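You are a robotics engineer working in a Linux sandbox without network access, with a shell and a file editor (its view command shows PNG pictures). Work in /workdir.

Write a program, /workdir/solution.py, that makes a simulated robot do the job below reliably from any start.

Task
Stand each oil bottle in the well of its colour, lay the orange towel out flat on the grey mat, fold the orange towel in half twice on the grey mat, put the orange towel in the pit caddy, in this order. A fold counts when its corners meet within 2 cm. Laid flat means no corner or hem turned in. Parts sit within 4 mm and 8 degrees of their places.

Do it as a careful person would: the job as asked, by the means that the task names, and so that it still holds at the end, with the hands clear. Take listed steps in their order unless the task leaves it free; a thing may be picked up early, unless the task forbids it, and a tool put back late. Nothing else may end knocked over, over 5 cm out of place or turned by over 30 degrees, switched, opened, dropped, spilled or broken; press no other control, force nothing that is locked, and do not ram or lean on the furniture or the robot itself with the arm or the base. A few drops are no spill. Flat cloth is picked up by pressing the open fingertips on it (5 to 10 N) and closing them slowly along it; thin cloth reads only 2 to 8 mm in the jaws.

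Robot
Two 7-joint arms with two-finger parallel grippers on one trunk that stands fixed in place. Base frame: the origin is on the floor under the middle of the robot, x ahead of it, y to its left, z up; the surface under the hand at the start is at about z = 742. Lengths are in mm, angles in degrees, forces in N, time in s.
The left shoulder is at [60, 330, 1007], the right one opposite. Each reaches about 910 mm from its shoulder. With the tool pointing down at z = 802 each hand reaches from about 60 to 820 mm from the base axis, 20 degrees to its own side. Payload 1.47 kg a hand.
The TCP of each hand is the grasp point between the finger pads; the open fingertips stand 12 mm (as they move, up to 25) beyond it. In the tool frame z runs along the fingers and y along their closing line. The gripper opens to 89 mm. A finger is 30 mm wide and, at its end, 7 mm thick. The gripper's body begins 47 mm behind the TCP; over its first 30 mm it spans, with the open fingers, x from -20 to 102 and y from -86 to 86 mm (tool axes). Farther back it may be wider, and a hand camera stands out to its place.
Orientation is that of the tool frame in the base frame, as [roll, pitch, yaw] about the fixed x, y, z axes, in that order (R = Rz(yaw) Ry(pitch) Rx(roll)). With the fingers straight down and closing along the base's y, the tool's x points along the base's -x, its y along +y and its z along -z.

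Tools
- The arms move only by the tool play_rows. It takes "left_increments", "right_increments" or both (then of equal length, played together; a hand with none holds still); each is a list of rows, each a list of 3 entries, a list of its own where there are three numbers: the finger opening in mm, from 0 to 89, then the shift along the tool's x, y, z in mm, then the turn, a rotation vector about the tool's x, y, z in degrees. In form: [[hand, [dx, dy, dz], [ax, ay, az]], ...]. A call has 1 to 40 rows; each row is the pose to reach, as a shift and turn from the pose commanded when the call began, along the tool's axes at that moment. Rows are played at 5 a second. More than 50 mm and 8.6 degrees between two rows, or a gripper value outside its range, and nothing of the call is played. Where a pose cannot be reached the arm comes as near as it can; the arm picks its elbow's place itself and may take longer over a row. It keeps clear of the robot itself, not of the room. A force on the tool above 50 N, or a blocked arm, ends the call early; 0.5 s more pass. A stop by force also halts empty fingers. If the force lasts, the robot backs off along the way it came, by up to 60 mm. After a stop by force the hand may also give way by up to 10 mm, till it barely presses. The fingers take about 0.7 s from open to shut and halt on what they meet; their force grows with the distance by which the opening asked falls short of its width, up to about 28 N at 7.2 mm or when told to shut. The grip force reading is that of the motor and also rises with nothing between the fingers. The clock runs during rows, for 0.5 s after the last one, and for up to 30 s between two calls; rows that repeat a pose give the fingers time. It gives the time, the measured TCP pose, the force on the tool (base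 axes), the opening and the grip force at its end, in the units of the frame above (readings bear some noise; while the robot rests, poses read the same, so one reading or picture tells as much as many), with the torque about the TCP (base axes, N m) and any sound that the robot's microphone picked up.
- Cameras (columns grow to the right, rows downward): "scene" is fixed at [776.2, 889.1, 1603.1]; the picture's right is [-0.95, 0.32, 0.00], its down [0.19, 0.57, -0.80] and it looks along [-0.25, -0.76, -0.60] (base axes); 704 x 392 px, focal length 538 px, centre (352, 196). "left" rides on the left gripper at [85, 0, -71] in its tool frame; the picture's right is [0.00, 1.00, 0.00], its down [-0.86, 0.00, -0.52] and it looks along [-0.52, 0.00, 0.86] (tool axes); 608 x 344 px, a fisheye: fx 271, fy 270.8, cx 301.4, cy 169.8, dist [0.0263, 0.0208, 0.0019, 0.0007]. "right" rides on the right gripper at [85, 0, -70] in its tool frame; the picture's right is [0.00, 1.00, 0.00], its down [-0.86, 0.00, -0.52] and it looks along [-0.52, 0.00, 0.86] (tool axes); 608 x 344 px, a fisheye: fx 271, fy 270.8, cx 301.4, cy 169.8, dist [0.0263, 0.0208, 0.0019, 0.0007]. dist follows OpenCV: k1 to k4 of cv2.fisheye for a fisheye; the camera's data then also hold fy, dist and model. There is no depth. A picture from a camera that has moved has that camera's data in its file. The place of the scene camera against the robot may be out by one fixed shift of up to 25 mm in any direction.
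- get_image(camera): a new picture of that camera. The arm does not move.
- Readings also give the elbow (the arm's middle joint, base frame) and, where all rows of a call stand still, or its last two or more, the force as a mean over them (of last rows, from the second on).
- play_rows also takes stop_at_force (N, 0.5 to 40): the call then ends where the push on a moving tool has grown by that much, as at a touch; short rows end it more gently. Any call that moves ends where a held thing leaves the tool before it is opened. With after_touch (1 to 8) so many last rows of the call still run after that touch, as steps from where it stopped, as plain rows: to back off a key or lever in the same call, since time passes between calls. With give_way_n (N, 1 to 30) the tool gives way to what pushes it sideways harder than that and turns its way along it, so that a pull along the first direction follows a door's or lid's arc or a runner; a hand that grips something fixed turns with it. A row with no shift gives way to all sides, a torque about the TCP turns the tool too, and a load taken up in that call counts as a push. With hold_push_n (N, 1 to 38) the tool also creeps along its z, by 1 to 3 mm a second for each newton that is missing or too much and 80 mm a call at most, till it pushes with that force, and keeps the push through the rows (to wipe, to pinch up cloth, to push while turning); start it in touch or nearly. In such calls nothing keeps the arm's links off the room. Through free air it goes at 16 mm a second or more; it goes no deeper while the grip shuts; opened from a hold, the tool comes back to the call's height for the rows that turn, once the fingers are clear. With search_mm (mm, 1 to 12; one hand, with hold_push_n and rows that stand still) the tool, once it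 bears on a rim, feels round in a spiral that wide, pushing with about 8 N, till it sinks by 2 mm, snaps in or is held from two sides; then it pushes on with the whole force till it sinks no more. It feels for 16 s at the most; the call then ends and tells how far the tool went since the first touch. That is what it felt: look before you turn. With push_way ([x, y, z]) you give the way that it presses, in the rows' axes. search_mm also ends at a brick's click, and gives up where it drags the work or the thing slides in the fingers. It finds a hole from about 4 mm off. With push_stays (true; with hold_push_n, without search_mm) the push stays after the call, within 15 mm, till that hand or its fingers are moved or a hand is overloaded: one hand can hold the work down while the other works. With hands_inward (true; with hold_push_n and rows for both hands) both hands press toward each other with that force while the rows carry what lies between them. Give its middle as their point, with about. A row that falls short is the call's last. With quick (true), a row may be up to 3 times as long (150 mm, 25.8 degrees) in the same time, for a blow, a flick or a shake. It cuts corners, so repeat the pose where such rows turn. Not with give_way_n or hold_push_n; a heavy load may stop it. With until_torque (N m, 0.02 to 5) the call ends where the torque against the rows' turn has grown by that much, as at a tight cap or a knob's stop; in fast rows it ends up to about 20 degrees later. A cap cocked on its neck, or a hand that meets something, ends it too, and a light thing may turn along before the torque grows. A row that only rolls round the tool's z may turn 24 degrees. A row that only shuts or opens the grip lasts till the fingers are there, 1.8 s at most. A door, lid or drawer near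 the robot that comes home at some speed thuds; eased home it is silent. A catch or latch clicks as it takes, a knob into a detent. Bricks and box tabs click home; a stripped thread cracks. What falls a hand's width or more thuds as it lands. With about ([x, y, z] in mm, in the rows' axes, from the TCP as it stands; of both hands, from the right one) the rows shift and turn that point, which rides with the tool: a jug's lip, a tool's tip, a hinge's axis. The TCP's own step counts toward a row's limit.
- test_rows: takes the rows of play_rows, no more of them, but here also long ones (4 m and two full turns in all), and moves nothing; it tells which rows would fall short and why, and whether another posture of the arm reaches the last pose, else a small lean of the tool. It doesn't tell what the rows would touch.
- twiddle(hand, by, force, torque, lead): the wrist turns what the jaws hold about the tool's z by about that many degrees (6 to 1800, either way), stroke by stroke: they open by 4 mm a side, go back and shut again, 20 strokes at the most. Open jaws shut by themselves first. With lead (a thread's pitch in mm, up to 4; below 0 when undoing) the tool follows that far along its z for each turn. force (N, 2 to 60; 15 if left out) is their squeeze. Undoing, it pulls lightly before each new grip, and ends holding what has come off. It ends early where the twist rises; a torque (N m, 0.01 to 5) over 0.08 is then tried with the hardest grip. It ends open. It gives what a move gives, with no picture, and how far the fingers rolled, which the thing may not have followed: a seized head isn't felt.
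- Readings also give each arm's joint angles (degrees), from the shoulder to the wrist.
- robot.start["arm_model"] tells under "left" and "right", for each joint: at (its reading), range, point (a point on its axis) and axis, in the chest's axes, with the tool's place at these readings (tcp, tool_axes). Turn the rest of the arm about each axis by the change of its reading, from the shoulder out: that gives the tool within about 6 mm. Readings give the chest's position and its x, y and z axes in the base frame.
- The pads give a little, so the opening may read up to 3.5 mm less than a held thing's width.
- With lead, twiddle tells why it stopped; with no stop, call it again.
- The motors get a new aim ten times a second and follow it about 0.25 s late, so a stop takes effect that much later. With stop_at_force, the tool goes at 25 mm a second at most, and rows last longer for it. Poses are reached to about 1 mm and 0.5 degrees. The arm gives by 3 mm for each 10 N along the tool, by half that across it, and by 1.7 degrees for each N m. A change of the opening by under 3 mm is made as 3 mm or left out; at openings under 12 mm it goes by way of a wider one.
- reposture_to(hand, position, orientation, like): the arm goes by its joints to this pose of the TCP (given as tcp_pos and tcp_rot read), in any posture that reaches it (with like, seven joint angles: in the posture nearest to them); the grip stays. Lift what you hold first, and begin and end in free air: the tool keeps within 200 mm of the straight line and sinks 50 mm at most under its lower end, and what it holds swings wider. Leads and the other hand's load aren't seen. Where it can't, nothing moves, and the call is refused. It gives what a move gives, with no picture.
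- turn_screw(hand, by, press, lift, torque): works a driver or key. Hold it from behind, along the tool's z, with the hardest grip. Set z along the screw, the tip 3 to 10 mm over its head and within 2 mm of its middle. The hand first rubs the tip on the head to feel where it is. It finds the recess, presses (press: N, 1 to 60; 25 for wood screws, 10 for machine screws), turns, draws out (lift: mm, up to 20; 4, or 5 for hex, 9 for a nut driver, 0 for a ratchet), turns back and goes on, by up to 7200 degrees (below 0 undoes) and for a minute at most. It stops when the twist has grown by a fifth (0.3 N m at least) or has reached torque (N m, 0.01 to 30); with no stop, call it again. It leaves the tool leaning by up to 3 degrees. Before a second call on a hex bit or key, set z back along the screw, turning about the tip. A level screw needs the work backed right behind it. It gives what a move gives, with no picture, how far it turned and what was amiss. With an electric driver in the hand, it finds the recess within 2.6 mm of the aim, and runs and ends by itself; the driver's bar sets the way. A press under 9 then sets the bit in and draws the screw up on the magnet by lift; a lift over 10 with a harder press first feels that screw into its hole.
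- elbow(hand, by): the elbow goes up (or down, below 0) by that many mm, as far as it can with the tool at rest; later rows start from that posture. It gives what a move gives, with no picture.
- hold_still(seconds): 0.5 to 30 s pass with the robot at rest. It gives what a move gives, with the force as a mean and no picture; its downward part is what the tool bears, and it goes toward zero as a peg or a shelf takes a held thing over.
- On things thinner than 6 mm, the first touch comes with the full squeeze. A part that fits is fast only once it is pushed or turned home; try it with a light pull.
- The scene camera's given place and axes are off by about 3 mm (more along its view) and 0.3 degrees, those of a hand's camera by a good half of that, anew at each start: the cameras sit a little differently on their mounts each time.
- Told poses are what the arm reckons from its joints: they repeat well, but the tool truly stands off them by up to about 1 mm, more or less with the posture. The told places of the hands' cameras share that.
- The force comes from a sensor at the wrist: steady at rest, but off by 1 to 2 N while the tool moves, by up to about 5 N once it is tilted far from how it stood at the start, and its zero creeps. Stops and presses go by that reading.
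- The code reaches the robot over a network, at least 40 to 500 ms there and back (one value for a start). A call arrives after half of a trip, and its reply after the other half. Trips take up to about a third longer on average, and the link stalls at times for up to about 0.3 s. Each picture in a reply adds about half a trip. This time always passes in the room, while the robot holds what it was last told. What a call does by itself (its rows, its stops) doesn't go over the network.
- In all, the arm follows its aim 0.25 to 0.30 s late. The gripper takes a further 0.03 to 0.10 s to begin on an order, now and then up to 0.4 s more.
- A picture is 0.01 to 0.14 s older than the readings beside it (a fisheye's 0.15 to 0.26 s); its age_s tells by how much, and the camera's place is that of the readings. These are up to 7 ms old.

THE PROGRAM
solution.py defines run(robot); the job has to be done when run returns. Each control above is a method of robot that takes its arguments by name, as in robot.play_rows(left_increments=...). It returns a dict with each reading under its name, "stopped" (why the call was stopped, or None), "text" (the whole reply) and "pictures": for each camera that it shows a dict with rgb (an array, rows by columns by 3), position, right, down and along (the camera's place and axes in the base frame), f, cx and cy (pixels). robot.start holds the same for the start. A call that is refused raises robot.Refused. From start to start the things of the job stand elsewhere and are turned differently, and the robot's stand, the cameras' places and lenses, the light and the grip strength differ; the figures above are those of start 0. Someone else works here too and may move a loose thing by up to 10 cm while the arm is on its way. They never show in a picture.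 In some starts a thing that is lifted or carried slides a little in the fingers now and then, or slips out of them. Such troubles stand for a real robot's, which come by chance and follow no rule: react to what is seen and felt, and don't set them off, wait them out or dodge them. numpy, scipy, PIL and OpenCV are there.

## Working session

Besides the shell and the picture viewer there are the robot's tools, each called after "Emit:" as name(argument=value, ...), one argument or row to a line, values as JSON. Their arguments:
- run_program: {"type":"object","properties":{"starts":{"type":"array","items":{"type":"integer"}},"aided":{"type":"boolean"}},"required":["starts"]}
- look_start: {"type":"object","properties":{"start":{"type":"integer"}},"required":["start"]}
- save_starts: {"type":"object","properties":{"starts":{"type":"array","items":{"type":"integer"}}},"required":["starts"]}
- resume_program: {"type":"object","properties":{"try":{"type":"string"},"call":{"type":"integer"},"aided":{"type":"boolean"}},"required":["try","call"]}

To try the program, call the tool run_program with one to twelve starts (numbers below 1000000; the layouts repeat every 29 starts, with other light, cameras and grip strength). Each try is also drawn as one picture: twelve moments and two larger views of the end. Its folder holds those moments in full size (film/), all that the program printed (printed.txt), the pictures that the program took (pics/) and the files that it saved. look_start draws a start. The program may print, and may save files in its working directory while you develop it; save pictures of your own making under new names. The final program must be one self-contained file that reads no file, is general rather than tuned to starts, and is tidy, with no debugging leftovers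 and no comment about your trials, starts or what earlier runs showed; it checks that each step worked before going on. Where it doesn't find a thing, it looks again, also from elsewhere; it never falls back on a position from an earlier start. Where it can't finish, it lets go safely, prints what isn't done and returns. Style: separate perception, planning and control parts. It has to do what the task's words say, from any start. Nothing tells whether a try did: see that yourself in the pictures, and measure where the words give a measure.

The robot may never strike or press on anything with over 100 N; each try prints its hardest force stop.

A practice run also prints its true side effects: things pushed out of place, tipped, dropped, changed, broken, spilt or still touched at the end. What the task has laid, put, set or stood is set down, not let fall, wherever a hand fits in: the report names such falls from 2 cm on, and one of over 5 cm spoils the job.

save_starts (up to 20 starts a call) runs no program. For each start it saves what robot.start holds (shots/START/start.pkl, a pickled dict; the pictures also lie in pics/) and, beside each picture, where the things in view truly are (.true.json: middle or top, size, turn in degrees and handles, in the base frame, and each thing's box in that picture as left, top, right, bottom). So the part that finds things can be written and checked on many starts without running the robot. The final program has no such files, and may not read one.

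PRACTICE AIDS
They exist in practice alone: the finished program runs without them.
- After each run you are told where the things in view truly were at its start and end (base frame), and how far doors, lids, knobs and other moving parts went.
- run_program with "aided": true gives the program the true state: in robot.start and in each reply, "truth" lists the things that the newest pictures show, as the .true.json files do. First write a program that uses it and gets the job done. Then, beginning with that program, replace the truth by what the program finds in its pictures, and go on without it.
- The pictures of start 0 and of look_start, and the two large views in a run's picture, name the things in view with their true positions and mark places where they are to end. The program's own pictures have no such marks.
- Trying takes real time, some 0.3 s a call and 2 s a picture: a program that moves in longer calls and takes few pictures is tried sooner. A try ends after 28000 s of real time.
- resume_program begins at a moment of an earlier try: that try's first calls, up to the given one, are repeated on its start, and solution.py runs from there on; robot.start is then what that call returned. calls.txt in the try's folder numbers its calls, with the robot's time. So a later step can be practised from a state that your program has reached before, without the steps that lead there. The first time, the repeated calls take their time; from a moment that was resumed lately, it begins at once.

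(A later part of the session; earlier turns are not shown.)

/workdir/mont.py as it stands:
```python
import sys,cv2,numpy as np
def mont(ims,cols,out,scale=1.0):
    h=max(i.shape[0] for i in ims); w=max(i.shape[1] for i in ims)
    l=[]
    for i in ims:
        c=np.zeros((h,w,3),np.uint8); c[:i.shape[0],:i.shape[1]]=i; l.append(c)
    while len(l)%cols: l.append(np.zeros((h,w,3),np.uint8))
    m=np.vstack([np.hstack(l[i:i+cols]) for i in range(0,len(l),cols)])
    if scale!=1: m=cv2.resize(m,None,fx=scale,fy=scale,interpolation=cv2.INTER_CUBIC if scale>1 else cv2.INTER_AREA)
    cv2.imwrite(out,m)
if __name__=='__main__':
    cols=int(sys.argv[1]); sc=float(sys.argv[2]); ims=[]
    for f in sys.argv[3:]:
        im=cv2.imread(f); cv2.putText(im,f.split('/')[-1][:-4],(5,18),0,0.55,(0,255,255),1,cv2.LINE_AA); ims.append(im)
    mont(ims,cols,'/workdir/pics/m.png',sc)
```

Emit:
run_program(
  starts=[1,2,3,4,5,6,8,10,11,13,14,26],
  aided=true,
)

```text
start 1: the program ran to its end; ended at 135 s after 93 calls; force stops 0; side effects: none; picture: runs/026_start1/film.png
truly, at the start (base frame, mm): pit caddy middle [631.0, 4.0, 761.0], turned -166.0 degrees; green capped oil middle [564.0, 41.0, 793.0], turned -166.0 degrees; yellow capped oil middle [673.0, 68.0, 792.0], turned -166.0 degrees; red capped oil middle [603.0, -1.0, 793.0], turned -166.0 degrees; blue capped oil middle [618.0, 55.0, 792.0], turned -166.0 degrees; purple capped oil middle [658.0, 13.0, 793.0], turned -166.0 degrees; orange towel middle [323.0, 154.0, 762.0], its own corners [[334.0, 143.0, 743.0], [412.0, 199.0, 751.0], [356.0, 238.0, 776.0], [361.0, 19.0, 743.0]], 25% lying open; grey mat top [465.0, -255.0, 741.0], turned 90.0 degrees; pit caddy top [636.0, -16.0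, 745.0], turned 14.0 degrees; red tape gun middle [624.0, 302.0, 769.0], turned 10.0 degrees; brown spares carton right bottom flap middle [499.0, 465.0, 744.0], turned to -0.0 degrees (shut 90.0, open 0.0); brown spares carton back bottom flap middle [495.0, 495.0, 751.0], turned to 0.0 degrees (shut 90.0, open 0.0); brown spares carton right wall middle [582.0, 465.0, 744.0], turned to 2.0 degrees (shut 90.0, open 0.0); brown spares carton back wall middle [582.0, 495.0, 751.0], turned to 178.0 degrees (shut 90.0, open 0.0)
truly, at the end (base frame, mm): pit caddy middle [631.0, 4.0, 761.0], turned -166.0 degrees; green capped oil middle [672.0, 132.0, 792.0], turned -166.0 degrees; yellow capped oil middle [638.0, 124.0, 792.0], turned -166.0 degrees; red capped oil middle [604.0, 115.0, 792.0], turned -156.0 degrees; blue capped oil middle [569.0, 107.0, 792.0], turned -166.0 degrees; purple capped oil middle [535.0, 98.0, 792.0], turned -166.0 degrees; orange towel middle [323.0, 154.0, 762.0], its own corners [[334.0, 143.0, 743.0], [412.0, 199.0, 751.0], [356.0, 238.0, 776.0], [361.0, 19.0, 743.0]], 25% lying open; grey mat top [465.0, -255.0, 741.0], turned 90.0 degrees; pit caddy top [636.0, -16.0, 746.0], turned 14.0 degrees; folded club t-shirt middle [345.0, -605.0, 771.0], turned -89.0 degrees; folded club t-shirt middle [355.0, -601.0, 750.0], turned -91.0 degrees; brown spares carton right bottom flap middle [499.0, 465.0, 744.0], turned to -0.0 degrees (shut 90.0, open 0.0); brown spares carton back bottom flap middle [495.0, 495.0, 751.0], turned to 0.0 degrees (shut 90.0, open 0.0); red tape gun middle [624.0, 302.0, 769.0], turned 10.0 degrees; brown spares carton right wall middle [582.0, 465.0, 744.0], turned to 2.0 degrees (shut 90.0, open 0.0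); brown spares carton back wall middle [582.0, 495.0, 751.0], turned to 178.0 degrees (shut 90.0, open 0.0)
truly, parts that move: brown spares carton right bottom flap turns from 90 (shut) to 0 (open) degrees: -0 at the start, -0 to -0 on the way, -0 at the end; brown spares carton back bottom flap turns from 90 (shut) to 0 (open) degrees: 0 at the start, 0 to 0 on the way, 0 at the end; brown spares carton right wall turns from 90 (shut) to 0 (open) degrees: 2 at the start, 2 to 2 on the way, 2 at the end; brown spares carton back wall turns from 90 (shut) to 0 (open) degrees: 178 at the start, 178 to 178 on the way, 178 at the end; brown spares carton back top flap turns from 90 (shut) to 0 (open) degrees: 0 at the start, 0 to 0 on the way, 0 at the end; brown spares carton right top flap turns from 90 (shut) to 0 (open) degrees: -0 at the start, -0 to -0 on the way, -0 at the end
p in (0, 0) -1.9; b in (0, 0) -0.4; r in (0, 0) -1.3; y in (0, 0) -0.4; g in (0, 0) -0.7;

start 2: the program ran to its end; ended at 132 s after 97 calls; force stops 0; side effects: none; picture: runs/026_start2/film.png
truly, at the start (base frame, mm): pit caddy middle [576.0, 67.0, 761.0], turned 158.0 degrees; green capped oil middle [543.0, 136.0, 792.0], turned 158.0 degrees; yellow capped oil middle [647.0, 95.0, 793.0], turned 158.0 degrees; red capped oil middle [550.0, 79.0, 793.0], turned 158.0 degrees; blue capped oil middle [595.0, 116.0, 792.0], turned 158.0 degrees; purple capped oil middle [602.0, 59.0, 793.0], turned 158.0 degrees; orange towel middle [279.0, 206.0, 760.0], its own corners [[289.0, 156.0, 743.0], [356.0, 271.0, 748.0], [294.0, 303.0, 757.0], [359.0, 97.0, 743.0]], 28% lying open; grey mat top [465.0, -205.0, 741.0], turned 90.0 degrees; pit caddy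 top [568.0, 48.0, 745.0], turned -22.0 degrees; red tape gun middle [624.0, 352.0, 769.0], turned 10.0 degrees; brown spares carton right bottom flap middle [499.0, 515.0, 744.0], turned to -0.0 degrees (shut 90.0, open 0.0); brown spares carton right wall middle [582.0, 515.0, 744.0], turned to 2.0 degrees (shut 90.0, open 0.0); brown spares carton back bottom flap middle [495.0, 545.0, 751.0], turned to 0.0 degrees (shut 90.0, open 0.0); brown spares carton back wall middle [582.0, 545.0, 751.0], turned to 178.0 degrees (shut 90.0, open 0.0)
truly, at the end (base frame, mm): pit caddy middle [576.0, 67.0, 761.0], turned 158.0 degrees; green capped oil middle [684.0, 147.0, 792.0], turned 158.0 degrees; yellow capped oil middle [651.0, 161.0, 792.0], turned 158.0 degrees; red capped oil middle [618.0, 174.0, 792.0], turned 158.0 degrees; blue capped oil middle [585.0, 187.0, 792.0], turned 158.0 degrees; purple capped oil middle [553.0, 200.0, 792.0], turned 148.0 degrees; orange towel middle [279.0, 206.0, 760.0], its own corners [[289.0, 156.0, 743.0], [356.0, 271.0, 748.0], [294.0, 303.0, 757.0], [359.0, 97.0, 743.0]], 28% lying open; grey mat top [465.0, -205.0, 741.0], turned 90.0 degrees; pit caddy top [568.0, 48.0, 745.0], turned -22.0 degrees; folded club t-shirt middle [345.0, -555.0, 771.0], turned -89.0 degrees; folded club t-shirt middle [355.0, -551.0, 750.0], turned -91.0 degrees; brown spares carton right bottom flap middle [499.0, 515.0, 744.0], turned to -0.0 degrees (shut 90.0, open 0.0); brown spares carton back bottom flap middle [495.0, 545.0, 751.0], turned to 0.0 degrees (shut 90.0, open 0.0); red tape gun middle [624.0, 352.0, 769.0], turned 10.0 degrees; teal club t-shirt middle [636.0, -550.0, 766.0], its own corners (two of the hem, then the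 upper outer ends) [[644.0, -533.0, 741.0], [586.0, -567.0, 741.0], [549.0, -589.0, 745.0], [709.0, -484.0, 741.0]], the middle of its top edge [521.0, -551.0, 741.0], 24% lying open; brown spares carton right wall middle [582.0, 515.0, 744.0], turned to 2.0 degrees (shut 90.0, open 0.0)
truly, parts that move: brown spares carton right bottom flap turns from 90 (shut) to 0 (open) degrees: -0 at the start, -0 to -0 on the way, -0 at the end; brown spares carton right wall turns from 90 (shut) to 0 (open) degrees: 2 at the start, 2 to 2 on the way, 2 at the end; brown spares carton back bottom flap turns from 90 (shut) to 0 (open) degrees: 0 at the start, 0 to 0 on the way, 0 at the end; brown spares carton back wall turns from 90 (shut) to 0 (open) degrees: 178 at the start, 178 to 178 on the way, 178 at the end; brown spares carton back top flap turns from 90 (shut) to 0 (open) degrees: 0 at the start, 0 to 0 on the way, 0 at the end
p in (0, 0) -1.6; b in (0, 0) 0.2; r in (0, 0) -0.2; y in (0, 0) -0.8; g in (0, 0) -0.3;

start 3: the program ran to its end; ended at 136 s after 93 calls; force stops 0; side effects: none; picture: runs/026_start3/film.png
truly, at the start (base frame, mm): pit caddy middle [639.0, 53.0, 760.0], turned -87.0 degrees; green capped oil middle [590.0, -5.0, 791.0], turned -87.0 degrees; yellow capped oil middle [584.0, 106.0, 791.0], turned -87.0 degrees; red capped oil middle [639.0, 25.0, 791.0], turned -87.0 degrees; blue capped oil middle [587.0, 51.0, 791.0], turned -87.0 degrees; purple capped oil middle [636.0, 81.0, 791.0], turned -87.0 degrees; orange towel middle [344.0, 18.0, 761.0], its own corners [[342.0, -12.0, 743.0], [445.0, 57.0, 749.0], [400.0, 90.0, 757.0], [358.0, -112.0, 766.0]], 28% lying open; grey mat top [515.0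, -305.0, 741.0], turned 90.0 degrees; pit caddy top [659.0, 54.0, 744.0], turned 93.0 degrees; red tape gun middle [674.0, 252.0, 769.0], turned 10.0 degrees; brown spares carton right bottom flap middle [549.0, 415.0, 744.0], turned to -0.0 degrees (shut 90.0, open 0.0); brown spares carton back bottom flap middle [545.0, 445.0, 751.0], turned to 0.0 degrees (shut 90.0, open 0.0); brown spares carton right wall middle [632.0, 415.0, 744.0], turned to 2.0 degrees (shut 90.0, open 0.0); brown spares carton back wall middle [632.0, 445.0, 751.0], turned to 178.0 degrees (shut 90.0, open 0.0); brown spares carton back top flap middle [718.0, 445.0, 751.0], turned to 0.0 degrees (shut 90.0, open 0.0); brown spares carton front bottom flap middle [545.0, 585.0, 742.0], turned to 0.0 degrees (shut 90.0, open 0.0)
truly, at the end (base frame, mm): pit caddy middle [639.0, 53.0, 760.0], turned -87.0 degrees; green capped oil middle [521.0, 118.0, 791.0], turned -87.0 degrees; yellow capped oil middle [524.0, 82.0, 791.0], turned -86.0 degrees; red capped oil middle [525.0, 47.0, 791.0], turned -87.0 degrees; blue capped oil middle [528.0, 12.0, 791.0], turned -87.0 degrees; purple capped oil middle [530.0, -24.0, 791.0], turned -87.0 degrees; orange towel middle [344.0, 18.0, 761.0], its own corners [[342.0, -12.0, 743.0], [445.0, 57.0, 749.0], [400.0, 90.0, 757.0], [358.0, -112.0, 766.0]], 28% lying open; grey mat top [515.0, -305.0, 741.0], turned 90.0 degrees; pit caddy top [659.0, 54.0, 744.0], turned 93.0 degrees; folded club t-shirt middle [395.0, -655.0, 771.0], turned -89.0 degrees; folded club t-shirt middle [405.0, -650.0, 750.0], turned -91.0 degrees; red tape gun middle [674.0, 252.0, 769.0], turned 10.0 degrees; brown spares carton right bottom flap middle [549.0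, 415.0, 744.0], turned to -0.0 degrees (shut 90.0, open 0.0)
truly, parts that move: brown spares carton right bottom flap turns from 90 (shut) to 0 (open) degrees: -0 at the start, -0 to -0 on the way, -0 at the end; brown spares carton back bottom flap turns from 90 (shut) to 0 (open) degrees: 0 at the start, 0 to 0 on the way, 0 at the end; brown spares carton right wall turns from 90 (shut) to 0 (open) degrees: 2 at the start, 2 to 2 on the way, 2 at the end; brown spares carton back wall turns from 90 (shut) to 0 (open) degrees: 178 at the start, 178 to 178 on the way, 178 at the end; brown spares carton back top flap turns from 90 (shut) to 0 (open) degrees: 0 at the start, 0 to 0 on the way, 0 at the end; brown spares carton front bottom flap turns from 90 (shut) to 0 (open) degrees: 0 at the start, 0 to 0 on the way, 0 at the end
g in (0, 0) 0.6; y in (0, 0) 0.1; r in (0, 0) -0.5; b in (0, 0) 0.6; p in (0, 0) -0.4;

start 4: the program ran to its end; ended at 136 s after 97 calls; force stops 0; side effects: none; picture: runs/026_start4/film.png
truly, at the start (base frame, mm): pit caddy middle [574.0, 115.0, 761.0], turned 172.0 degrees; green capped oil middle [526.0, 174.0, 792.0], turned 172.0 degrees; yellow capped oil middle [637.0, 159.0, 792.0], turned 172.0 degrees; red capped oil middle [547.0, 121.0, 793.0], turned 172.0 degrees; blue capped oil middle [582.0, 166.0, 792.0], turned 172.0 degrees; purple capped oil middle [602.0, 113.0, 793.0], turned 172.0 degrees; orange towel middle [284.0, 255.0, 756.0], its own corners [[301.0, 251.0, 743.0], [369.0, 316.0, 743.0], [320.0, 332.0, 784.0], [330.0, 103.0, 764.0]], 29% lying open; grey mat top [515.0, -155.0, 741.0], turned 90.0 degrees; pit caddy top [572.0, 95.0, 745.0], turned -8.0 degrees
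truly, at the end (base frame, mm): pit caddy middle [575.0, 115.0, 761.0], turned 172.0 degrees; green capped oil middle [660.0, 218.0, 792.0], turned 172.0 degrees; yellow capped oil middle [626.0, 223.0, 792.0], turned 172.0 degrees; red capped oil middle [591.0, 228.0, 792.0], turned 171.0 degrees; blue capped oil middle [555.0, 234.0, 792.0], turned 173.0 degrees; purple capped oil middle [521.0, 239.0, 792.0], turned 172.0 degrees; orange towel middle [284.0, 255.0, 756.0], its own corners [[301.0, 251.0, 743.0], [369.0, 316.0, 743.0], [320.0, 332.0, 784.0], [330.0, 103.0, 764.0]], 29% lying open; grey mat top [515.0, -155.0, 741.0], turned 90.0 degrees; pit caddy top [572.0, 95.0, 745.0], turned -8.0 degrees; folded club t-shirt middle [395.0, -505.0, 771.0], turned -89.0 degrees; folded club t-shirt middle [405.0, -501.0, 750.0], turned -91.0 degrees; brown spares carton right bottom flap middle [550.0, 565.0, 744.0], turned to -0.0 degrees (shut 90.0, open 0.0); brown spares carton back bottom flap middle [546.0, 595.0, 751.0], turned to 0.0 degrees (shut 90.0, open 0.0)
truly, parts that move: brown spares carton right bottom flap turns from 90 (shut) to 0 (open) degrees: -0 at the start, -0 to -0 on the way, -0 at the end; brown spares carton right wall turns from 90 (shut) to 0 (open) degrees: 2 at the start, 2 to 2 on the way, 2 at the end; brown spares carton back bottom flap turns from 90 (shut) to 0 (open) degrees: 0 at the start, 0 to 0 on the way, 0 at the end; brown spares carton back wall turns from 90 (shut) to 0 (open) degrees: 178 at the start, 178 to 178 on the way, 178 at the end; brown spares carton back top flap turns from 90 (shut) to 0 (open) degrees: 0 at the start, 0 to 0 on the way, 0 at the end
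p in (0, 0) -1.4; b in (0, 0) -0.7; rim r in (0, 0) -0.8; y in (0, 0) -0.5; g in (0, 0) -0.4;

start 5: the program ran to its end; ended at 136 s after 94 calls; force stops 0; side effects: none; picture: runs/026_start5/film.png
truly, at the start (base frame, mm): pit caddy middle [588.0, 162.0, 760.0], turned -90.0 degrees; green capped oil middle [536.0, 106.0, 791.0], turned -90.0 degrees; yellow capped oil middle [536.0, 218.0, 791.0], turned -90.0 degrees; red capped oil middle [586.0, 134.0, 791.0], turned -90.0 degrees; blue capped oil middle [536.0, 162.0, 791.0], turned -90.0 degrees; purple capped oil middle [586.0, 190.0, 791.0], turned -90.0 degrees; orange towel middle [308.0, 214.0, 759.0], its own corners [[323.0, 192.0, 743.0], [397.0, 281.0, 749.0], [200.0, 278.0, 743.0], [359.0, 115.0, 746.0]], 30% lying open; grey mat top [465.0, -205.0, 741.0], turned 90.0 degrees; pit caddy top [608.0, 162.0, 744.0], turned 90.0 degrees; red tape gun middle [624.0, 352.0, 769.0], turned 10.0 degrees; brown spares carton right bottom flap middle [499.0, 515.0, 744.0], turned to -0.0 degrees (shut 90.0, open 0.0); brown spares carton right wall middle [582.0, 515.0, 744.0], turned to 2.0 degrees (shut 90.0, open 0.0); brown spares carton back bottom flap middle [495.0, 545.0, 751.0], turned to 0.0 degrees (shut 90.0, open 0.0); brown spares carton back wall middle [582.0, 545.0, 751.0], turned to 178.0 degrees (shut 90.0, open 0.0); brown spares carton back top flap middle [668.0, 545.0, 751.0], turned to 0.0 degrees (shut 90.0, open 0.0)
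truly, at the end (base frame, mm): pit caddy middle [588.0, 162.0, 760.0], turned -90.0 degrees; green capped oil middle [474.0, 234.0, 791.0], turned -90.0 degrees; yellow capped oil middle [474.0, 198.0, 791.0], turned -89.0 degrees; red capped oil middle [474.0, 162.0, 791.0], turned -90.0 degrees; blue capped oil middle [475.0, 127.0, 791.0], turned -90.0 degrees; purple capped oil middle [475.0, 92.0, 791.0], turned -90.0 degrees; orange towel middle [308.0, 214.0, 759.0], its own corners [[323.0, 192.0, 743.0], [397.0, 281.0, 749.0], [200.0, 278.0, 743.0], [359.0, 115.0, 746.0]], 30% lying open; grey mat top [465.0, -205.0, 741.0], turned 90.0 degrees; pit caddy top [608.0, 162.0, 744.0], turned 90.0 degrees; folded club t-shirt middle [345.0, -555.0, 771.0], turned -89.0 degrees; folded club t-shirt middle [355.0, -551.0, 750.0], turned -91.0 degrees; brown spares carton right bottom flap middle [499.0, 515.0, 744.0], turned to -0.0 degrees (shut 90.0, open 0.0); brown spares carton back bottom flap middle [495.0, 545.0, 751.0], turned to 0.0 degrees (shut 90.0, open 0.0); red tape gun middle [624.0, 352.0, 769.0], turned 10.0 degrees; brown spares carton right wall middle [582.0, 515.0, 744.0], turned to 2.0 degrees (shut 90.0, open 0.0); brown spares carton back wall middle [582.0, 545.0, 751.0], turned to 178.0 degrees (shut 90.0, open 0.0)
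truly, parts that move: brown spares carton right bottom flap turns from 90 (shut) to 0 (open) degrees: -0 at the start, -0 to -0 on the way, -0 at the end; brown spares carton right wall turns from 90 (shut) to 0 (open) degrees: 2 at the start, 2 to 2 on the way, 2 at the end; brown spares carton back bottom flap turns from 90 (shut) to 0 (open) degrees: 0 at the start, 0 to 0 on the way, 0 at the end; brown spares carton back wall turns from 90 (shut) to 0 (open) degrees: 178 at the start, 178 to 178 on the way, 178 at the end; brown spares carton back top flap turns from 90 (shut) to 0 (open) degrees: 0 at the start, 0 to 0 on the way, 0 at the end
g in (0, 0) 0.8; y in (0, 0) -0.1; r in (0, 0) 0.0; b in (0, 0) 0.2; p in (0, 0) 0.7;

start 6: the program ran to its end; ended at 165 s after 96 calls; force stops 0; side effects: none; picture: runs/026_start6/film.png
truly, at the start (base frame, mm): pit caddy middle [679.0, 182.0, 761.0], turned -75.0 degrees; green capped oil middle [643.0, 115.0, 793.0], turned -75.0 degrees; yellow capped oil middle [614.0, 223.0, 792.0], turned -75.0 degrees; red capped oil middle [684.0, 155.0, 793.0], turned -75.0 degrees; blue capped oil middle [628.0, 169.0, 793.0], turned -75.0 degrees; purple capped oil middle [670.0, 209.0, 792.0], turned -75.0 degrees; orange towel middle [347.0, 299.0, 761.0], its own corners [[356.0, 289.0, 743.0], [429.0, 367.0, 752.0], [374.0, 385.0, 769.0], [402.0, 175.0, 743.0]], 27% lying open; grey mat top [515.0, -105.0, 741.0], turned 90.0 degrees; pit caddy top [698.0, 187.0, 745.0], turned 105.0 degrees; red tape gun middle [674.0, 452.0, 769.0], turned 10.0 degrees
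truly, at the end (base frame, mm): pit caddy middle [679.0, 182.0, 761.0], turned -75.0 degrees; green capped oil middle [551.0, 222.0, 792.0], turned -75.0 degrees; yellow capped oil middle [559.0, 188.0, 793.0], turned -75.0 degrees; red capped oil middle [568.0, 154.0, 793.0], turned -75.0 degrees; blue capped oil middle [578.0, 119.0, 793.0], turned -75.0 degrees; purple capped oil middle [586.0, 86.0, 793.0], turned -75.0 degrees; orange towel middle [347.0, 299.0, 761.0], its own corners [[356.0, 289.0, 743.0], [429.0, 367.0, 752.0], [374.0, 385.0, 769.0], [402.0, 175.0, 743.0]], 27% lying open; grey mat top [515.0, -105.0, 741.0], turned 90.0 degrees; pit caddy top [698.0, 187.0, 745.0], turned 105.0 degrees; folded club t-shirt middle [395.0, -455.0, 771.0], turned -89.0 degrees; folded club t-shirt middle [405.0, -450.0, 750.0], turned -91.0 degrees; brown spares carton right bottom flap middle [549.0, 615.0, 744.0], turned to -0.0 degrees (shut 90.0, open 0.0); brown spares carton back bottom flap middle [545.0, 645.0, 751.0], turned to 0.0 degrees (shut 90.0, open 0.0); red tape gun middle [674.0, 452.0, 769.0], turned 10.0 degrees; brown spares carton right wall middle [632.0, 615.0, 744.0], turned to 2.0 degrees (shut 90.0, open 0.0)
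truly, parts that move: brown spares carton right bottom flap turns from 90 (shut) to 0 (open) degrees: -0 at the start, -0 to -0 on the way, -0 at the end; brown spares carton right wall turns from 90 (shut) to 0 (open) degrees: 2 at the start, 2 to 2 on the way, 2 at the end; brown spares carton back bottom flap turns from 90 (shut) to 0 (open) degrees: 0 at the start, 0 to 0 on the way, 0 at the end; brown spares carton back wall turns from 90 (shut) to 0 (open) degrees: 178 at the start, 178 to 178 on the way, 178 at the end; brown spares carton back top flap turns from 90 (shut) to 0 (open) degrees: 0 at the start, 0 to 0 on the way, 0 at the end
g in (0, 0) -1.4; y in (0, 0) 0.3; r in (0, 0) -0.8; b in (0, 0) 0.1; p in (0, 0) 1.4;

start 8: the program ran to its end; ended at 171 s after 99 calls; force stops 0; side effects: none; picture: runs/026_start8/film.png
truly, at the start (base frame, mm): pit caddy middle [716.0, 80.0, 761.0], turned -100.0 degrees; green capped oil middle [655.0, 34.0, 793.0], turned -100.0 degrees; yellow capped oil middle [674.0, 144.0, 792.0], turned -100.0 degrees; red capped oil middle [709.0, 53.0, 793.0], turned -100.0 degrees; blue capped oil middle [664.0, 89.0, 792.0], turned -100.0 degrees; purple capped oil middle [719.0, 108.0, 792.0], turned -100.0 degrees; orange towel middle [318.0, 158.0, 761.0], its own corners [[328.0, 154.0, 743.0], [415.0, 205.0, 757.0], [381.0, 230.0, 794.0], [320.0, 6.0, 751.0]], 27% lying open; grey mat top [515.0, -255.0, 741.0], turned 90.0 degrees; pit caddy top [735.0, 76.0, 745.0], turned 80.0 degrees; red tape gun middle [674.0, 302.0, 769.0], turned 10.0 degrees; brown spares carton right bottom flap middle [549.0, 465.0, 744.0], turned to -0.0 degrees (shut 90.0, open 0.0); brown spares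 carton back bottom flap middle [545.0, 495.0, 751.0], turned to 0.0 degrees (shut 90.0, open 0.0)
truly, at the end (base frame, mm): pit caddy middle [715.0, 79.0, 761.0], turned -100.0 degrees; green capped oil middle [615.0, 170.0, 792.0], turned -100.0 degrees; yellow capped oil middle [609.0, 135.0, 792.0], turned -100.0 degrees; red capped oil middle [603.0, 100.0, 792.0], turned -177.0 degrees; blue capped oil middle [597.0, 65.0, 792.0], turned -100.0 degrees; purple capped oil middle [590.0, 30.0, 792.0], turned 179.0 degrees; orange towel middle [318.0, 158.0, 761.0], its own corners [[328.0, 154.0, 743.0], [415.0, 205.0, 757.0], [381.0, 230.0, 794.0], [320.0, 6.0, 751.0]], 27% lying open; grey mat top [515.0, -255.0, 741.0], turned 90.0 degrees; pit caddy top [735.0, 76.0, 745.0], turned 80.0 degrees; folded club t-shirt middle [395.0, -605.0, 771.0], turned -89.0 degrees; folded club t-shirt middle [405.0, -600.0, 750.0], turned -91.0 degrees; brown spares carton right bottom flap middle [549.0, 465.0, 744.0], turned to -0.0 degrees (shut 90.0, open 0.0); brown spares carton back bottom flap middle [545.0, 495.0, 751.0], turned to 0.0 degrees (shut 90.0, open 0.0); red tape gun middle [674.0, 302.0, 769.0], turned 10.0 degrees
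truly, parts that move: brown spares carton right bottom flap turns from 90 (shut) to 0 (open) degrees: -0 at the start, -0 to -0 on the way, -0 at the end; brown spares carton back bottom flap turns from 90 (shut) to 0 (open) degrees: 0 at the start, 0 to 0 on the way, 0 at the end; brown spares carton right wall turns from 90 (shut) to 0 (open) degrees: 2 at the start, 2 to 2 on the way, 2 at the end; brown spares carton back wall turns from 90 (shut) to 0 (open) degrees: 178 at the start, 178 to 178 on the way, 178 at the end; brown spares carton back top flap turns from 90 (shut) to 0 (open) degrees: 0 at the start, 0 to 0 on the way, 0 at the end
g in (0, 0) -1.4; y in (0, 0) -0.2; r in (0, 0) 1.2; b in (0, 0) -0.4; p in (0, 0) -0.9;

start 10: the program ran to its end; ended at 162 s after 95 calls; force stops 0; side effects: none; picture: runs/026_start10/film.png
truly, at the start (base frame, mm): pit caddy middle [575.0, 100.0, 761.0], turned 179.0 degrees; green capped oil middle [520.0, 154.0, 792.0], turned 179.0 degrees; yellow capped oil middle [632.0, 151.0, 792.0], turned 179.0 degrees; red capped oil middle [547.0, 103.0, 792.0], turned 179.0 degrees; blue capped oil middle [576.0, 152.0, 792.0], turned 179.0 degrees; purple capped oil middle [603.0, 102.0, 792.0], turned 179.0 degrees; orange towel middle [346.0, 224.0, 760.0], its own corners [[354.0, 209.0, 743.0], [449.0, 251.0, 744.0], [270.0, 304.0, 748.0], [353.0, 107.0, 782.0]], 27% lying open; grey mat top [515.0, -205.0, 741.0], turned 90.0 degrees; pit caddy top [574.0, 80.0, 745.0], turned -1.0 degrees; red tape gun middle [674.0, 352.0, 769.0], turned 10.0 degrees
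truly, at the end (base frame, mm): pit caddy middle [575.0, 100.0, 761.0], turned 179.0 degrees; green capped oil middle [648.0, 213.0, 792.0], turned 179.0 degrees; yellow capped oil middle [613.0, 214.0, 792.0], turned 179.0 degrees; red capped oil middle [577.0, 215.0, 792.0], turned 179.0 degrees; blue capped oil middle [541.0, 216.0, 792.0], turned 179.0 degrees; purple capped oil middle [506.0, 217.0, 792.0], turned 179.0 degrees; orange towel middle [346.0, 224.0, 760.0], its own corners [[354.0, 209.0, 743.0], [449.0, 251.0, 744.0], [270.0, 304.0, 748.0], [353.0, 107.0, 782.0]], 27% lying open; grey mat top [515.0, -205.0, 741.0], turned 90.0 degrees; pit caddy top [574.0, 80.0, 745.0], turned -1.0 degrees; folded club t-shirt middle [395.0, -555.0, 771.0], turned -89.0 degrees; folded club t-shirt middle [405.0, -550.0, 750.0], turned -91.0 degrees; brown spares carton right bottom flap middle [549.0, 515.0, 744.0], turned to -0.0 degrees (shut 90.0, open 0.0); brown spares carton back bottom flap middle [545.0, 545.0, 751.0], turned to 0.0 degrees (shut 90.0, open 0.0); red tape gun middle [674.0, 352.0, 769.0], turned 10.0 degrees; brown spares carton right wall middle [632.0, 515.0, 744.0], turned to 2.0 degrees (shut 90.0, open 0.0); brown spares carton back wall middle [632.0, 545.0, 751.0], turned to 178.0 degrees (shut 90.0, open 0.0)
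truly, parts that move: brown spares carton right bottom flap turns from 90 (shut) to 0 (open) degrees: -0 at the start, -0 to -0 on the way, -0 at the end; brown spares carton right wall turns from 90 (shut) to 0 (open) degrees: 2 at the start, 2 to 2 on the way, 2 at the end; brown spares carton back bottom flap turns from 90 (shut) to 0 (open) degrees: 0 at the start, 0 to 0 on the way, 0 at the end; brown spares carton back wall turns from 90 (shut) to 0 (open) degrees: 178 at the start, 178 to 178 on the way, 178 at the end; brown spares carton back top flap turns from 90 (shut) to 0 (open) degrees: 0 at the start, 0 to 0 on the way, 0 at the end
p in (0, 0) -1.3; b in (0, 0) -0.1; r in (0, 0) -0.7; y in (0, 0) -0.6; g in (0, 0) 0.2;

start 11: the program ran to its end; ended at 137 s after 93 calls; force stops 0; side effects: none; picture: runs/026_start11/film.png
truly, at the start (base frame, mm): pit caddy middle [742.0, 153.0, 760.0], turned -91.0 degrees; green capped oil middle [689.0, 98.0, 791.0], turned -91.0 degrees; yellow capped oil middle [691.0, 210.0, 791.0], turned -91.0 degrees; red capped oil middle [740.0, 125.0, 791.0], turned -91.0 degrees; blue capped oil middle [690.0, 154.0, 791.0], turned -91.0 degrees; purple capped oil middle [741.0, 181.0, 791.0], turned -91.0 degrees; orange towel middle [460.0, 227.0, 763.0], its own corners [[470.0, 221.0, 743.0], [546.0, 291.0, 763.0], [486.0, 316.0, 791.0], [509.0, 102.0, 743.0]], 26% lying open; grey mat top [615.0, -205.0, 741.0], turned 90.0 degrees; pit caddy top [762.0, 152.0, 744.0], turned 89.0 degrees; brown spares carton right bottom flap middle [650.0, 515.0, 744.0], turned to -0.0 degrees (shut 90.0, open 0.0); brown spares carton back bottom flap middle [646.0, 545.0, 751.0], turned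 to 0.0 degrees (shut 90.0, open 0.0)
truly, at the end (base frame, mm): pit caddy middle [742.0, 153.0, 760.0], turned -91.0 degrees; green capped oil middle [629.0, 226.0, 791.0], turned -91.0 degrees; yellow capped oil middle [629.0, 190.0, 791.0], turned -91.0 degrees; red capped oil middle [628.0, 155.0, 791.0], turned -166.0 degrees; blue capped oil middle [627.0, 119.0, 791.0], turned -92.0 degrees; purple capped oil middle [627.0, 83.0, 791.0], turned -91.0 degrees; orange towel middle [460.0, 227.0, 763.0], its own corners [[470.0, 221.0, 743.0], [546.0, 291.0, 763.0], [486.0, 316.0, 791.0], [509.0, 102.0, 743.0]], 26% lying open; grey mat top [615.0, -205.0, 741.0], turned 90.0 degrees; pit caddy top [762.0, 152.0, 744.0], turned 89.0 degrees; folded club t-shirt middle [495.0, -555.0, 771.0], turned -89.0 degrees; brown spares carton right bottom flap middle [650.0, 515.0, 744.0], turned to -0.0 degrees (shut 90.0, open 0.0); folded club t-shirt middle [505.0, -551.0, 750.0], turned -91.0 degrees; brown spares carton back bottom flap middle [646.0, 545.0, 751.0], turned to 0.0 degrees (shut 90.0, open 0.0); red tape gun middle [774.0, 352.0, 769.0], turned 10.0 degrees; brown spares carton right wall middle [732.0, 515.0, 744.0], turned to 2.0 degrees (shut 90.0, open 0.0); brown spares carton back wall middle [732.0, 545.0, 751.0], turned to 178.0 degrees (shut 90.0, open 0.0)
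truly, parts that move: brown spares carton right bottom flap turns from 90 (shut) to 0 (open) degrees: -0 at the start, -0 to -0 on the way, -0 at the end; brown spares carton back bottom flap turns from 90 (shut) to 0 (open) degrees: 0 at the start, 0 to 0 on the way, 0 at the end; brown spares carton right wall turns from 90 (shut) to 0 (open) degrees: 2 at the start, 2 to 2 on the way, 2 at the end; brown spares carton back wall turns from 90 (shut) to 0 (open) degrees: 178 at the start, 178 to 178 on the way, 178 at the end; brown spares carton back top flap turns from 90 (shut) to 0 (open) degrees: 0 at the start, 0 to 0 on the way, 0 at the end
g in (0, 0) 0.3; y in (0, 0) -0.3; r in (0, 0) 0.0; b in (0, 0) -0.1; p in (0, 0) 0.4;

start 13: the program ran to its end; ended at 143 s after 94 calls; force stops 0; side effects: none; picture: runs/026_start13/film.png
truly, at the start (base frame, mm): pit caddy middle [679.0, 99.0, 761.0], turned -176.0 degrees; green capped oil middle [620.0, 148.0, 792.0], turned -176.0 degrees; yellow capped oil middle [731.0, 155.0, 792.0], turned -176.0 degrees; red capped oil middle [651.0, 100.0, 793.0], turned -176.0 degrees; blue capped oil middle [676.0, 151.0, 792.0], turned -176.0 degrees; purple capped oil middle [707.0, 104.0, 792.0], turned -176.0 degrees; orange towel middle [420.0, 191.0, 763.0], its own corners [[433.0, 185.0, 743.0], [510.0, 250.0, 752.0], [355.0, 242.0, 788.0], [482.0, 80.0, 743.0]], 27% lying open; grey mat top [615.0, -205.0, 741.0], turned 90.0 degrees; pit caddy top [681.0, 79.0, 745.0], turned 4.0 degrees; brown spares carton right bottom flap middle [649.0, 515.0, 744.0], turned to -0.0 degrees (shut 90.0, open 0.0); brown spares carton back bottom flap middle [645.0, 545.0, 751.0], turned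 to 0.0 degrees (shut 90.0, open 0.0); red tape gun middle [774.0, 352.0, 769.0], turned 10.0 degrees; brown spares carton right wall middle [732.0, 515.0, 744.0], turned to 2.0 degrees (shut 90.0, open 0.0); brown spares carton back wall middle [732.0, 545.0, 751.0], turned to 178.0 degrees (shut 90.0, open 0.0)
truly, at the end (base frame, mm): pit caddy middle [679.0, 99.0, 761.0], turned -176.0 degrees; green capped oil middle [742.0, 219.0, 792.0], turned -176.0 degrees; yellow capped oil middle [707.0, 217.0, 792.0], turned -175.0 degrees; red capped oil middle [672.0, 214.0, 792.0], turned -176.0 degrees; blue capped oil middle [636.0, 212.0, 792.0], turned -176.0 degrees; purple capped oil middle [601.0, 209.0, 792.0], turned -177.0 degrees; orange towel middle [420.0, 191.0, 763.0], its own corners [[433.0, 185.0, 743.0], [510.0, 250.0, 752.0], [355.0, 242.0, 788.0], [482.0, 80.0, 743.0]], 27% lying open; grey mat top [615.0, -205.0, 741.0], turned 90.0 degrees; pit caddy top [681.0, 79.0, 745.0], turned 4.0 degrees; folded club t-shirt middle [495.0, -554.0, 771.0], turned -89.0 degrees; folded club t-shirt middle [505.0, -550.0, 750.0], turned -91.0 degrees; brown spares carton right bottom flap middle [649.0, 515.0, 744.0], turned to -0.0 degrees (shut 90.0, open 0.0); brown spares carton back bottom flap middle [645.0, 545.0, 751.0], turned to 0.0 degrees (shut 90.0, open 0.0); red tape gun middle [774.0, 352.0, 769.0], turned 10.0 degrees
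truly, parts that move: brown spares carton right bottom flap turns from 90 (shut) to 0 (open) degrees: -0 at the start, -0 to -0 on the way, -0 at the end; brown spares carton back bottom flap turns from 90 (shut) to 0 (open) degrees: 0 at the start, 0 to 0 on the way, 0 at the end; brown spares carton right wall turns from 90 (shut) to 0 (open) degrees: 2 at the start, 2 to 2 on the way, 2 at the end; brown spares carton back wall turns from 90 (shut) to 0 (open) degrees: 178 at the start, 178 to 178 on the way, 178 at the end; brown spares carton back top flap turns from 90 (shut) to 0 (open) degrees: 0 at the start, 0 to 0 on the way, 0 at the end
p in (0, 0) -1.1; b in (0, 0) -1.5; r in (0, 0) -1.5; y in (0, 0) -1.6; g in (0, 0) 0.4;

start 14: the program ran to its end; ended at 200 s after 111 calls; force stops 0; side effects: none; picture: runs/026_start14/film.png
truly, at the start (base frame, mm): pit caddy middle [647.0, 188.0, 761.0], turned 9.0 degrees; green capped oil middle [710.0, 145.0, 793.0], turned 9.0 degrees; yellow capped oil middle [600.0, 128.0, 793.0], turned 9.0 degrees; red capped oil middle [675.0, 190.0, 793.0], turned 9.0 degrees; blue capped oil middle [655.0, 136.0, 793.0], turned 9.0 degrees; purple capped oil middle [619.0, 181.0, 793.0], turned 9.0 degrees; orange towel middle [390.0, 329.0, 763.0], its own corners [[399.0, 315.0, 743.0], [466.0, 399.0, 754.0], [402.0, 430.0, 783.0], [462.0, 247.0, 743.0]], 26% lying open; grey mat top [565.0, -105.0, 741.0], turned 90.0 degrees; pit caddy top [644.0, 207.0, 745.0], turned -171.0 degrees
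truly, at the end (base frame, mm): pit caddy middle [647.0, 187.0, 761.0], turned 9.0 degrees; green capped oil middle [595.0, 63.0, 793.0], turned 9.0 degrees; yellow capped oil middle [629.0, 70.0, 793.0], turned -2.0 degrees; red capped oil middle [664.0, 75.0, 793.0], turned 9.0 degrees; blue capped oil middle [700.0, 81.0, 793.0], turned 9.0 degrees; purple capped oil middle [735.0, 86.0, 793.0], turned 33.0 degrees; orange towel middle [390.0, 329.0, 763.0], its own corners [[399.0, 315.0, 743.0], [466.0, 399.0, 754.0], [402.0, 430.0, 783.0], [462.0, 247.0, 743.0]], 26% lying open; grey mat top [565.0, -105.0, 741.0], turned 90.0 degrees; pit caddy top [644.0, 207.0, 745.0], turned -171.0 degrees; folded club t-shirt middle [445.0, -455.0, 771.0], turned -89.0 degrees; folded club t-shirt middle [455.0, -450.0, 750.0], turned -91.0 degrees; brown spares carton right bottom flap middle [599.0, 615.0, 744.0], turned to -0.0 degrees (shut 90.0, open 0.0); brown spares carton back bottom flap middle [595.0, 645.0, 751.0], turned to 0.0 degrees (shut 90.0, open 0.0); red tape gun middle [724.0, 452.0, 769.0], turned 10.0 degrees; brown spares carton right wall middle [682.0, 615.0, 744.0], turned to 2.0 degrees (shut 90.0, open 0.0); brown spares carton back wall middle [682.0, 645.0, 751.0], turned to 178.0 degrees (shut 90.0, open 0.0)
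truly, parts that move: brown spares carton right wall turns from 90 (shut) to 0 (open) degrees: 2 at the start, 2 to 2 on the way, 2 at the end; brown spares carton right bottom flap turns from 90 (shut) to 0 (open) degrees: -0 at the start, -0 to -0 on the way, -0 at the end; brown spares carton back bottom flap turns from 90 (shut) to 0 (open) degrees: 0 at the start, 0 to 0 on the way, 0 at the end; brown spares carton back wall turns from 90 (shut) to 0 (open) degrees: 178 at the start, 178 to 178 on the way, 178 at the end
g in (0, 0) 0.1; no pick yellow y in (0, 0) 0.2; r in (0, 0) 0.3; b in (0, 0) -0.1; p in (0, 0) 0.8;

start 26: the program ran to its end; ended at 145 s after 94 calls; force stops 0; side effects: none; picture: runs/026_start26/film.png
truly, at the start (base frame, mm): pit caddy middle [671.0, 30.0, 761.0], turned -21.0 degrees; green capped oil middle [705.0, -38.0, 793.0], turned -21.0 degrees; yellow capped oil middle [601.0, 2.0, 793.0], turned -21.0 degrees; red capped oil middle [697.0, 19.0, 793.0], turned -21.0 degrees; blue capped oil middle [653.0, -18.0, 793.0], turned -21.0 degrees; purple capped oil middle [644.0, 38.0, 793.0], turned -21.0 degrees; orange towel middle [379.0, 120.0, 761.0], its own corners [[393.0, 127.0, 743.0], [472.0, 178.0, 758.0], [411.0, 195.0, 755.0], [423.0, -12.0, 743.0]], 28% lying open; grey mat top [565.0, -255.0, 741.0], turned 90.0 degrees; pit caddy top [678.0, 49.0, 745.0], turned 159.0 degrees; brown spares carton right bottom flap middle [599.0, 465.0, 744.0], turned to -0.0 degrees (shut 90.0, open 0.0); red tape gun middle [724.0, 302.0, 769.0], turned 10.0 degrees; brown spares carton back bottom flap middle [595.0, 495.0, 751.0], turned to 0.0 degrees (shut 90.0, open 0.0)
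truly, at the end (base frame, mm): pit caddy middle [672.0, 28.0, 761.0], turned -21.0 degrees; green capped oil middle [564.0, -51.0, 793.0], turned -12.0 degrees; yellow capped oil middle [597.0, -65.0, 793.0], turned -21.0 degrees; red capped oil middle [631.0, -77.0, 793.0], turned -16.0 degrees; blue capped oil middle [664.0, -91.0, 793.0], turned -11.0 degrees; purple capped oil middle [697.0, -104.0, 793.0], turned -15.0 degrees; orange towel middle [379.0, 120.0, 761.0], its own corners [[393.0, 127.0, 743.0], [472.0, 178.0, 758.0], [411.0, 195.0, 755.0], [423.0, -12.0, 743.0]], 28% lying open; grey mat top [565.0, -255.0, 741.0], turned 90.0 degrees; pit caddy top [679.0, 47.0, 745.0], turned 159.0 degrees; folded club t-shirt middle [445.0, -605.0, 771.0], turned -89.0 degrees; folded club t-shirt middle [455.0, -600.0, 750.0], turned -91.0 degrees; brown spares carton right bottom flap middle [599.0, 465.0, 744.0], turned to -0.0 degrees (shut 90.0, open 0.0); brown spares carton back bottom flap middle [595.0, 495.0, 751.0], turned to 0.0 degrees (shut 90.0, open 0.0); red tape gun middle [724.0, 302.0, 769.0], turned 10.0 degrees
truly, parts that move: brown spares carton right bottom flap turns from 90 (shut) to 0 (open) degrees: -0 at the start, -0 to -0 on the way, -0 at the end; brown spares carton back bottom flap turns from 90 (shut) to 0 (open) degrees: 0 at the start, 0 to 0 on the way, 0 at the end; brown spares carton right wall turns from 90 (shut) to 0 (open) degrees: 2 at the start, 2 to 2 on the way, 2 at the end
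g in (0, 0) -0.2; y in (0, 0) 0.5; r in (0, 0) 0.6; b in (0, 0) -0.3; p in (0, 0) -0.6; missing ['yellow']
GIVEUP not every bottle stands in its well
```

```bash
cd /workdir; grep -h "^survey" runs/026_start26/log.txt | cut -c1-700; grep -n -v "^   \. " runs/026_start14/log.txt | cut -c1-260 | head -24; grep -h "rim F" runs/026_*/log.txt; grep -B6 -A6 "rim F" runs/026_start4/log.txt | cut -c1-200; grep -h '!!' runs/026_*/log.txt | head -20; cat runs/026_*/log.txt | grep "^   miss" | awk '{print $2,$3}' | tr '\n' ' '
```

```text
survey Caddy(middle=array([632.03326267, -77.20060951]), row=array([ 0.93589518, -0.35227859]), side=1, order=('green', 'yellow', 'red', 'blue', 'purple')) {'red': array([699.10042334,  20.87596464]), 'yellow': array([599.50443878,   3.19565576]), 'green': array([708.33983049, -37.71862995]), 'blue': array([653.68941233, -17.24455588]), 'purple': array([645.13983049,  40.60395069])} ['green', 'yellow', 'red', 'blue', 'purple']
survey Caddy(middle=array([631.81288395, -79.0260362 ]), row=array([ 0.92970501, -0.36830502]), side=1, order=('green', 'yellow', 'red', 'blue', 'purple')) {'red': array([631.27731724, -78.35661185]), 'green': array([563.69500766, -52.14924084]), 'blue': array([665.50914907, -92.85631155]), 'purple': array([ 698.84488481, -105.44850374])} ['yellow']
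3:pic 1 right [[399, 315, 743], [466, 399, 754], [402, 430, 783], [462, 247, 743]] 0.26
6:pic 2 left [[399, 315, 743], [466, 399, 754], [402, 430, 783], [462, 247, 743]] 0.26
8:pic 3 left [[399, 315, 743], [466, 399, 754], [402, 430, 783], [462, 247, 743]] 0.26
9:survey Caddy(middle=array([664.68722883,  77.83638056]), row=array([0.98738253, 0.15835322]), side=1, order=('green', 'yellow', 'red', 'blue', 'purple')) {'red': array([674.91311843, 195.82872803]), 'yellow': array([597.01176708, 131.34494424]), 'green': arr
10:green BottleGrasp(hand='left', pitch=0, pick_yaw=9.111324336832627, place_yaw=9.111324336832627)
12:pic 4 left [[399, 315, 743], [466, 399, 754], [402, 430, 783], [462, 247, 743]] 0.26
18:pic 5 left [[399, 315, 743], [466, 399, 754], [402, 430, 783], [462, 247, 743]] 0.26
21:pic 6 left [[399, 315, 743], [466, 399, 754], [402, 430, 783], [462, 247, 743]] 0.26
22:   foot [591.0, 69.6] ring [0.7, -0.1] 0.42 0.24
23:   miss [0.1, -2.2] (0, 0)
25:pic 7 left [[399, 315, 743], [466, 399, 754], [402, 430, 783], [462, 247, 743]] 0.26
26:   foot [590.8, 67.7] ring [0.7, -0.1] 0.45 0.27
27:   miss [0.6, -0.4] (0, 0)
33:yellow BottleGrasp(hand='left', pitch=0, pick_yaw=9.111324336832627, place_yaw=9.111324336832627)
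35:pic 8 left [[399, 315, 743], [466, 399, 754], [402, 430, 783], [462, 247, 743]] 0.26
43:pic 9 left [[399, 315, 743], [466, 399, 754], [402, 430, 783], [462, 247, 743]] 0.26
44:survey Caddy(middle=array([664.58764846,  77.72611492]), row=array([0.98694477, 0.16105904]), side=1, order=('green', 'yellow', 'red', 'blue', 'purple')) {'red': array([674.97608748, 195.71321457]), 'yellow': array([596.56269035, 134.18466593]), 'green': ar
45:yellow BottleGrasp(hand='left', pitch=0, pick_yaw=9.268372179565274, place_yaw=9.268372179565274)
47:pic 10 left [[399, 315, 743], [466, 399, 754], [402, 430, 783], [462, 247, 743]] 0.26
53:pic 11 left [[399, 315, 743], [466, 399, 754], [402, 430, 783], [462, 247, 743]] 0.26
56:pic 12 left [[399, 315, 743], [466, 399, 754], [402, 430, 783], [462, 247, 743]] 0.26
57:   foot [627.2, 75.0] ring [0.3, -0.4] 0.39 0.39
58:   miss [-0.8, -2.2] (0, 0)
60:pic 13 left [[399, 315, 743], [466, 399, 754], [402, 430, 783], [462, 247, 743]] 0.26
   rim F [-0.1, 0.0, -0.2] M [0.02 0.01 0.01] contact [63.7, -91.9]
pic 12 left [[301, 251, 743], [369, 316, 743], [320, 332, 784], [330, 103, 764]] 0.29
   foot [591.1, 230.0] ring [0.4, -0.2] 0.44 0.22
   miss [0.5, -0.8] (0, 0)
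   . 73.5 play l3 [593.1, 228.0, 844.9] F[0.1, -0.1, -0.3] w26.0/27.5 q[12, 22, -1, 109, 0, 49, 2]   
   . 75.2 play l8 [592.8, 228.2, 839.8] F[0.2, -0.3, -0.4] w26.0/26.7 q[12, 22, -1, 110, 0, 48, 2] {'stop_at_force': 3.0} stopped in row 6 (left hand): the force on the tool changed by as much as was 
   . 76.3 hold {'seconds': 0.5}  
   rim F [-0.1, 0.0, -0.2] M [0.02 0.01 0.01] contact [63.7, -91.9]
   . 77.5 play l3 [593.0, 228.0, 844.9] F[0.2, -0.5, -0.2] w26.0/27.4 q[12, 22, -1, 109, 0, 49, 2]   
pic 13 left [[301, 251, 743], [369, 316, 743], [320, 332, 784], [330, 103, 764]] 0.29
   foot [591.8, 229.2] ring [0.4, 0.0] 0.43 0.23
   miss [-0.5, -0.0] (0, 0)
   . 79.8 play l8 [592.7, 228.4, 832.5] F[0.3, -0.6, -0.5] w26.0/27.5 q[12, 23, -1, 110, 0, 47, 2] {'stop_at_force': 3.0}  
   . 82.1 play l7 [592.9, 227.4, 809.7] F[0.3, -0.2, 0.3] w26.0/27.5 q[12, 25, -1, 111, 0, 44, 2] {'stop_at_force': 5.0} stopped in row 7 (left hand): the force on the tool changed by as much as was a
[0.7, 1.6] [-0.7, 0.4] [-0.8, 0.7] [0.1, 0.6] [0.3, 0.4] [-0.1, -1.4] [1.1, -1.8] [-0.3, -0.1] [-0.7, -1.5] [-0.9, -0.9] [0.5, -1.9] [0.8, 1.0] [-0.7, 0.7] [-1.1, 1.6] [-0.0, -0.2] [-0.9, 1.0] [0.4, -1.3] [-1.4, -0.4] [-0.7, -1.3] [-1.0, -0.9] [-0.4, -0.3] [0.1, -2.2] [0.6, -0.4] [-0.8, -2.2] [-0.6, 0.3] [-1.0, -1.8] [0.1, -0.5] [-0.9, -1.9] [-0.3, -0.4] [-0.9, -2.5] [-0.4, 0.0] [0.7, -1.9] [-0.1, 0.5] [-1.0, -2.0] [-0.6, -0.2] [0.2, -1.4] [0.6, -1.9] [0.8, -1.2] [-1.3, -0.1] [-0.4, -1.2] [-1.1, -0.8] [-1.8, 0.4] [-1.6, 0.1] [-0.1, -0.0] [-0.3, 1.0] [-1.4, 0.0] [0.8, 0.4] [1.0, 0.4] [-0.3, -0.8] [-0.4, -0.4] [0.5, -0.8] [-0.5, -0.0] [-0.4, -0.1] [0.8, -0.8] [-0.5, -1.3] [-0.5, -0.4] [1.4, -1.3] [-0.1, -1.1] [-0.9, -0.5] [-0.6, -1.5] [-0.0, -0.9] [-0.3, -1.2] [-2.6, -1.8] [-0.4, 0.0] [-2.7, -1.0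] [0.4, -0.3] [0.1, -1.4] [-1.1, -1.7] [-0.1, 0.1] [2.2, -1.2] [0.3, 0.5] [-0.4, -1.1] [2.0, -0.9] [-0.4, -0.6] 
```

```bash
cd /workdir; ls runs/026_start26/*.pkl | tail -4; ls runs/026_start26/pics | tail -8; cat > dev/vp.py <<'E'
import sys,pickle,cv2
sys.path.insert(0,'/workdir')
from mont import mont
cols=int(sys.argv[1]); sc=float(sys.argv[2]); ims=[]
for f in sys.argv[3:]:
    im=pickle.load(open(f,'rb'))['pic']['rgb'][...,::-1].copy(); cv2.putText(im,f.replace('runs/','')[:-4],(5,18),0,0.55,(0,255,255),1,cv2.LINE_AA); ims.append(im)
mont(ims,cols,'/workdir/pics/m.png',sc)
E
python3 dev/vp.py 2 1.2 $(ls runs/026_start26/*.pkl | tail -3 | head -1) runs/026_start14/v_0[3-9]*.pkl | head
```

```text
runs/026_start26/v_18_left.pkl
runs/026_start26/v_19_left.pkl
runs/026_start26/v_20_left.pkl
runs/026_start26/v_21_left.pkl
103_left.json
103_left.png
111_left.json
111_left.png
114_left.json
114_left.png
116_left.json
116_left.png
```

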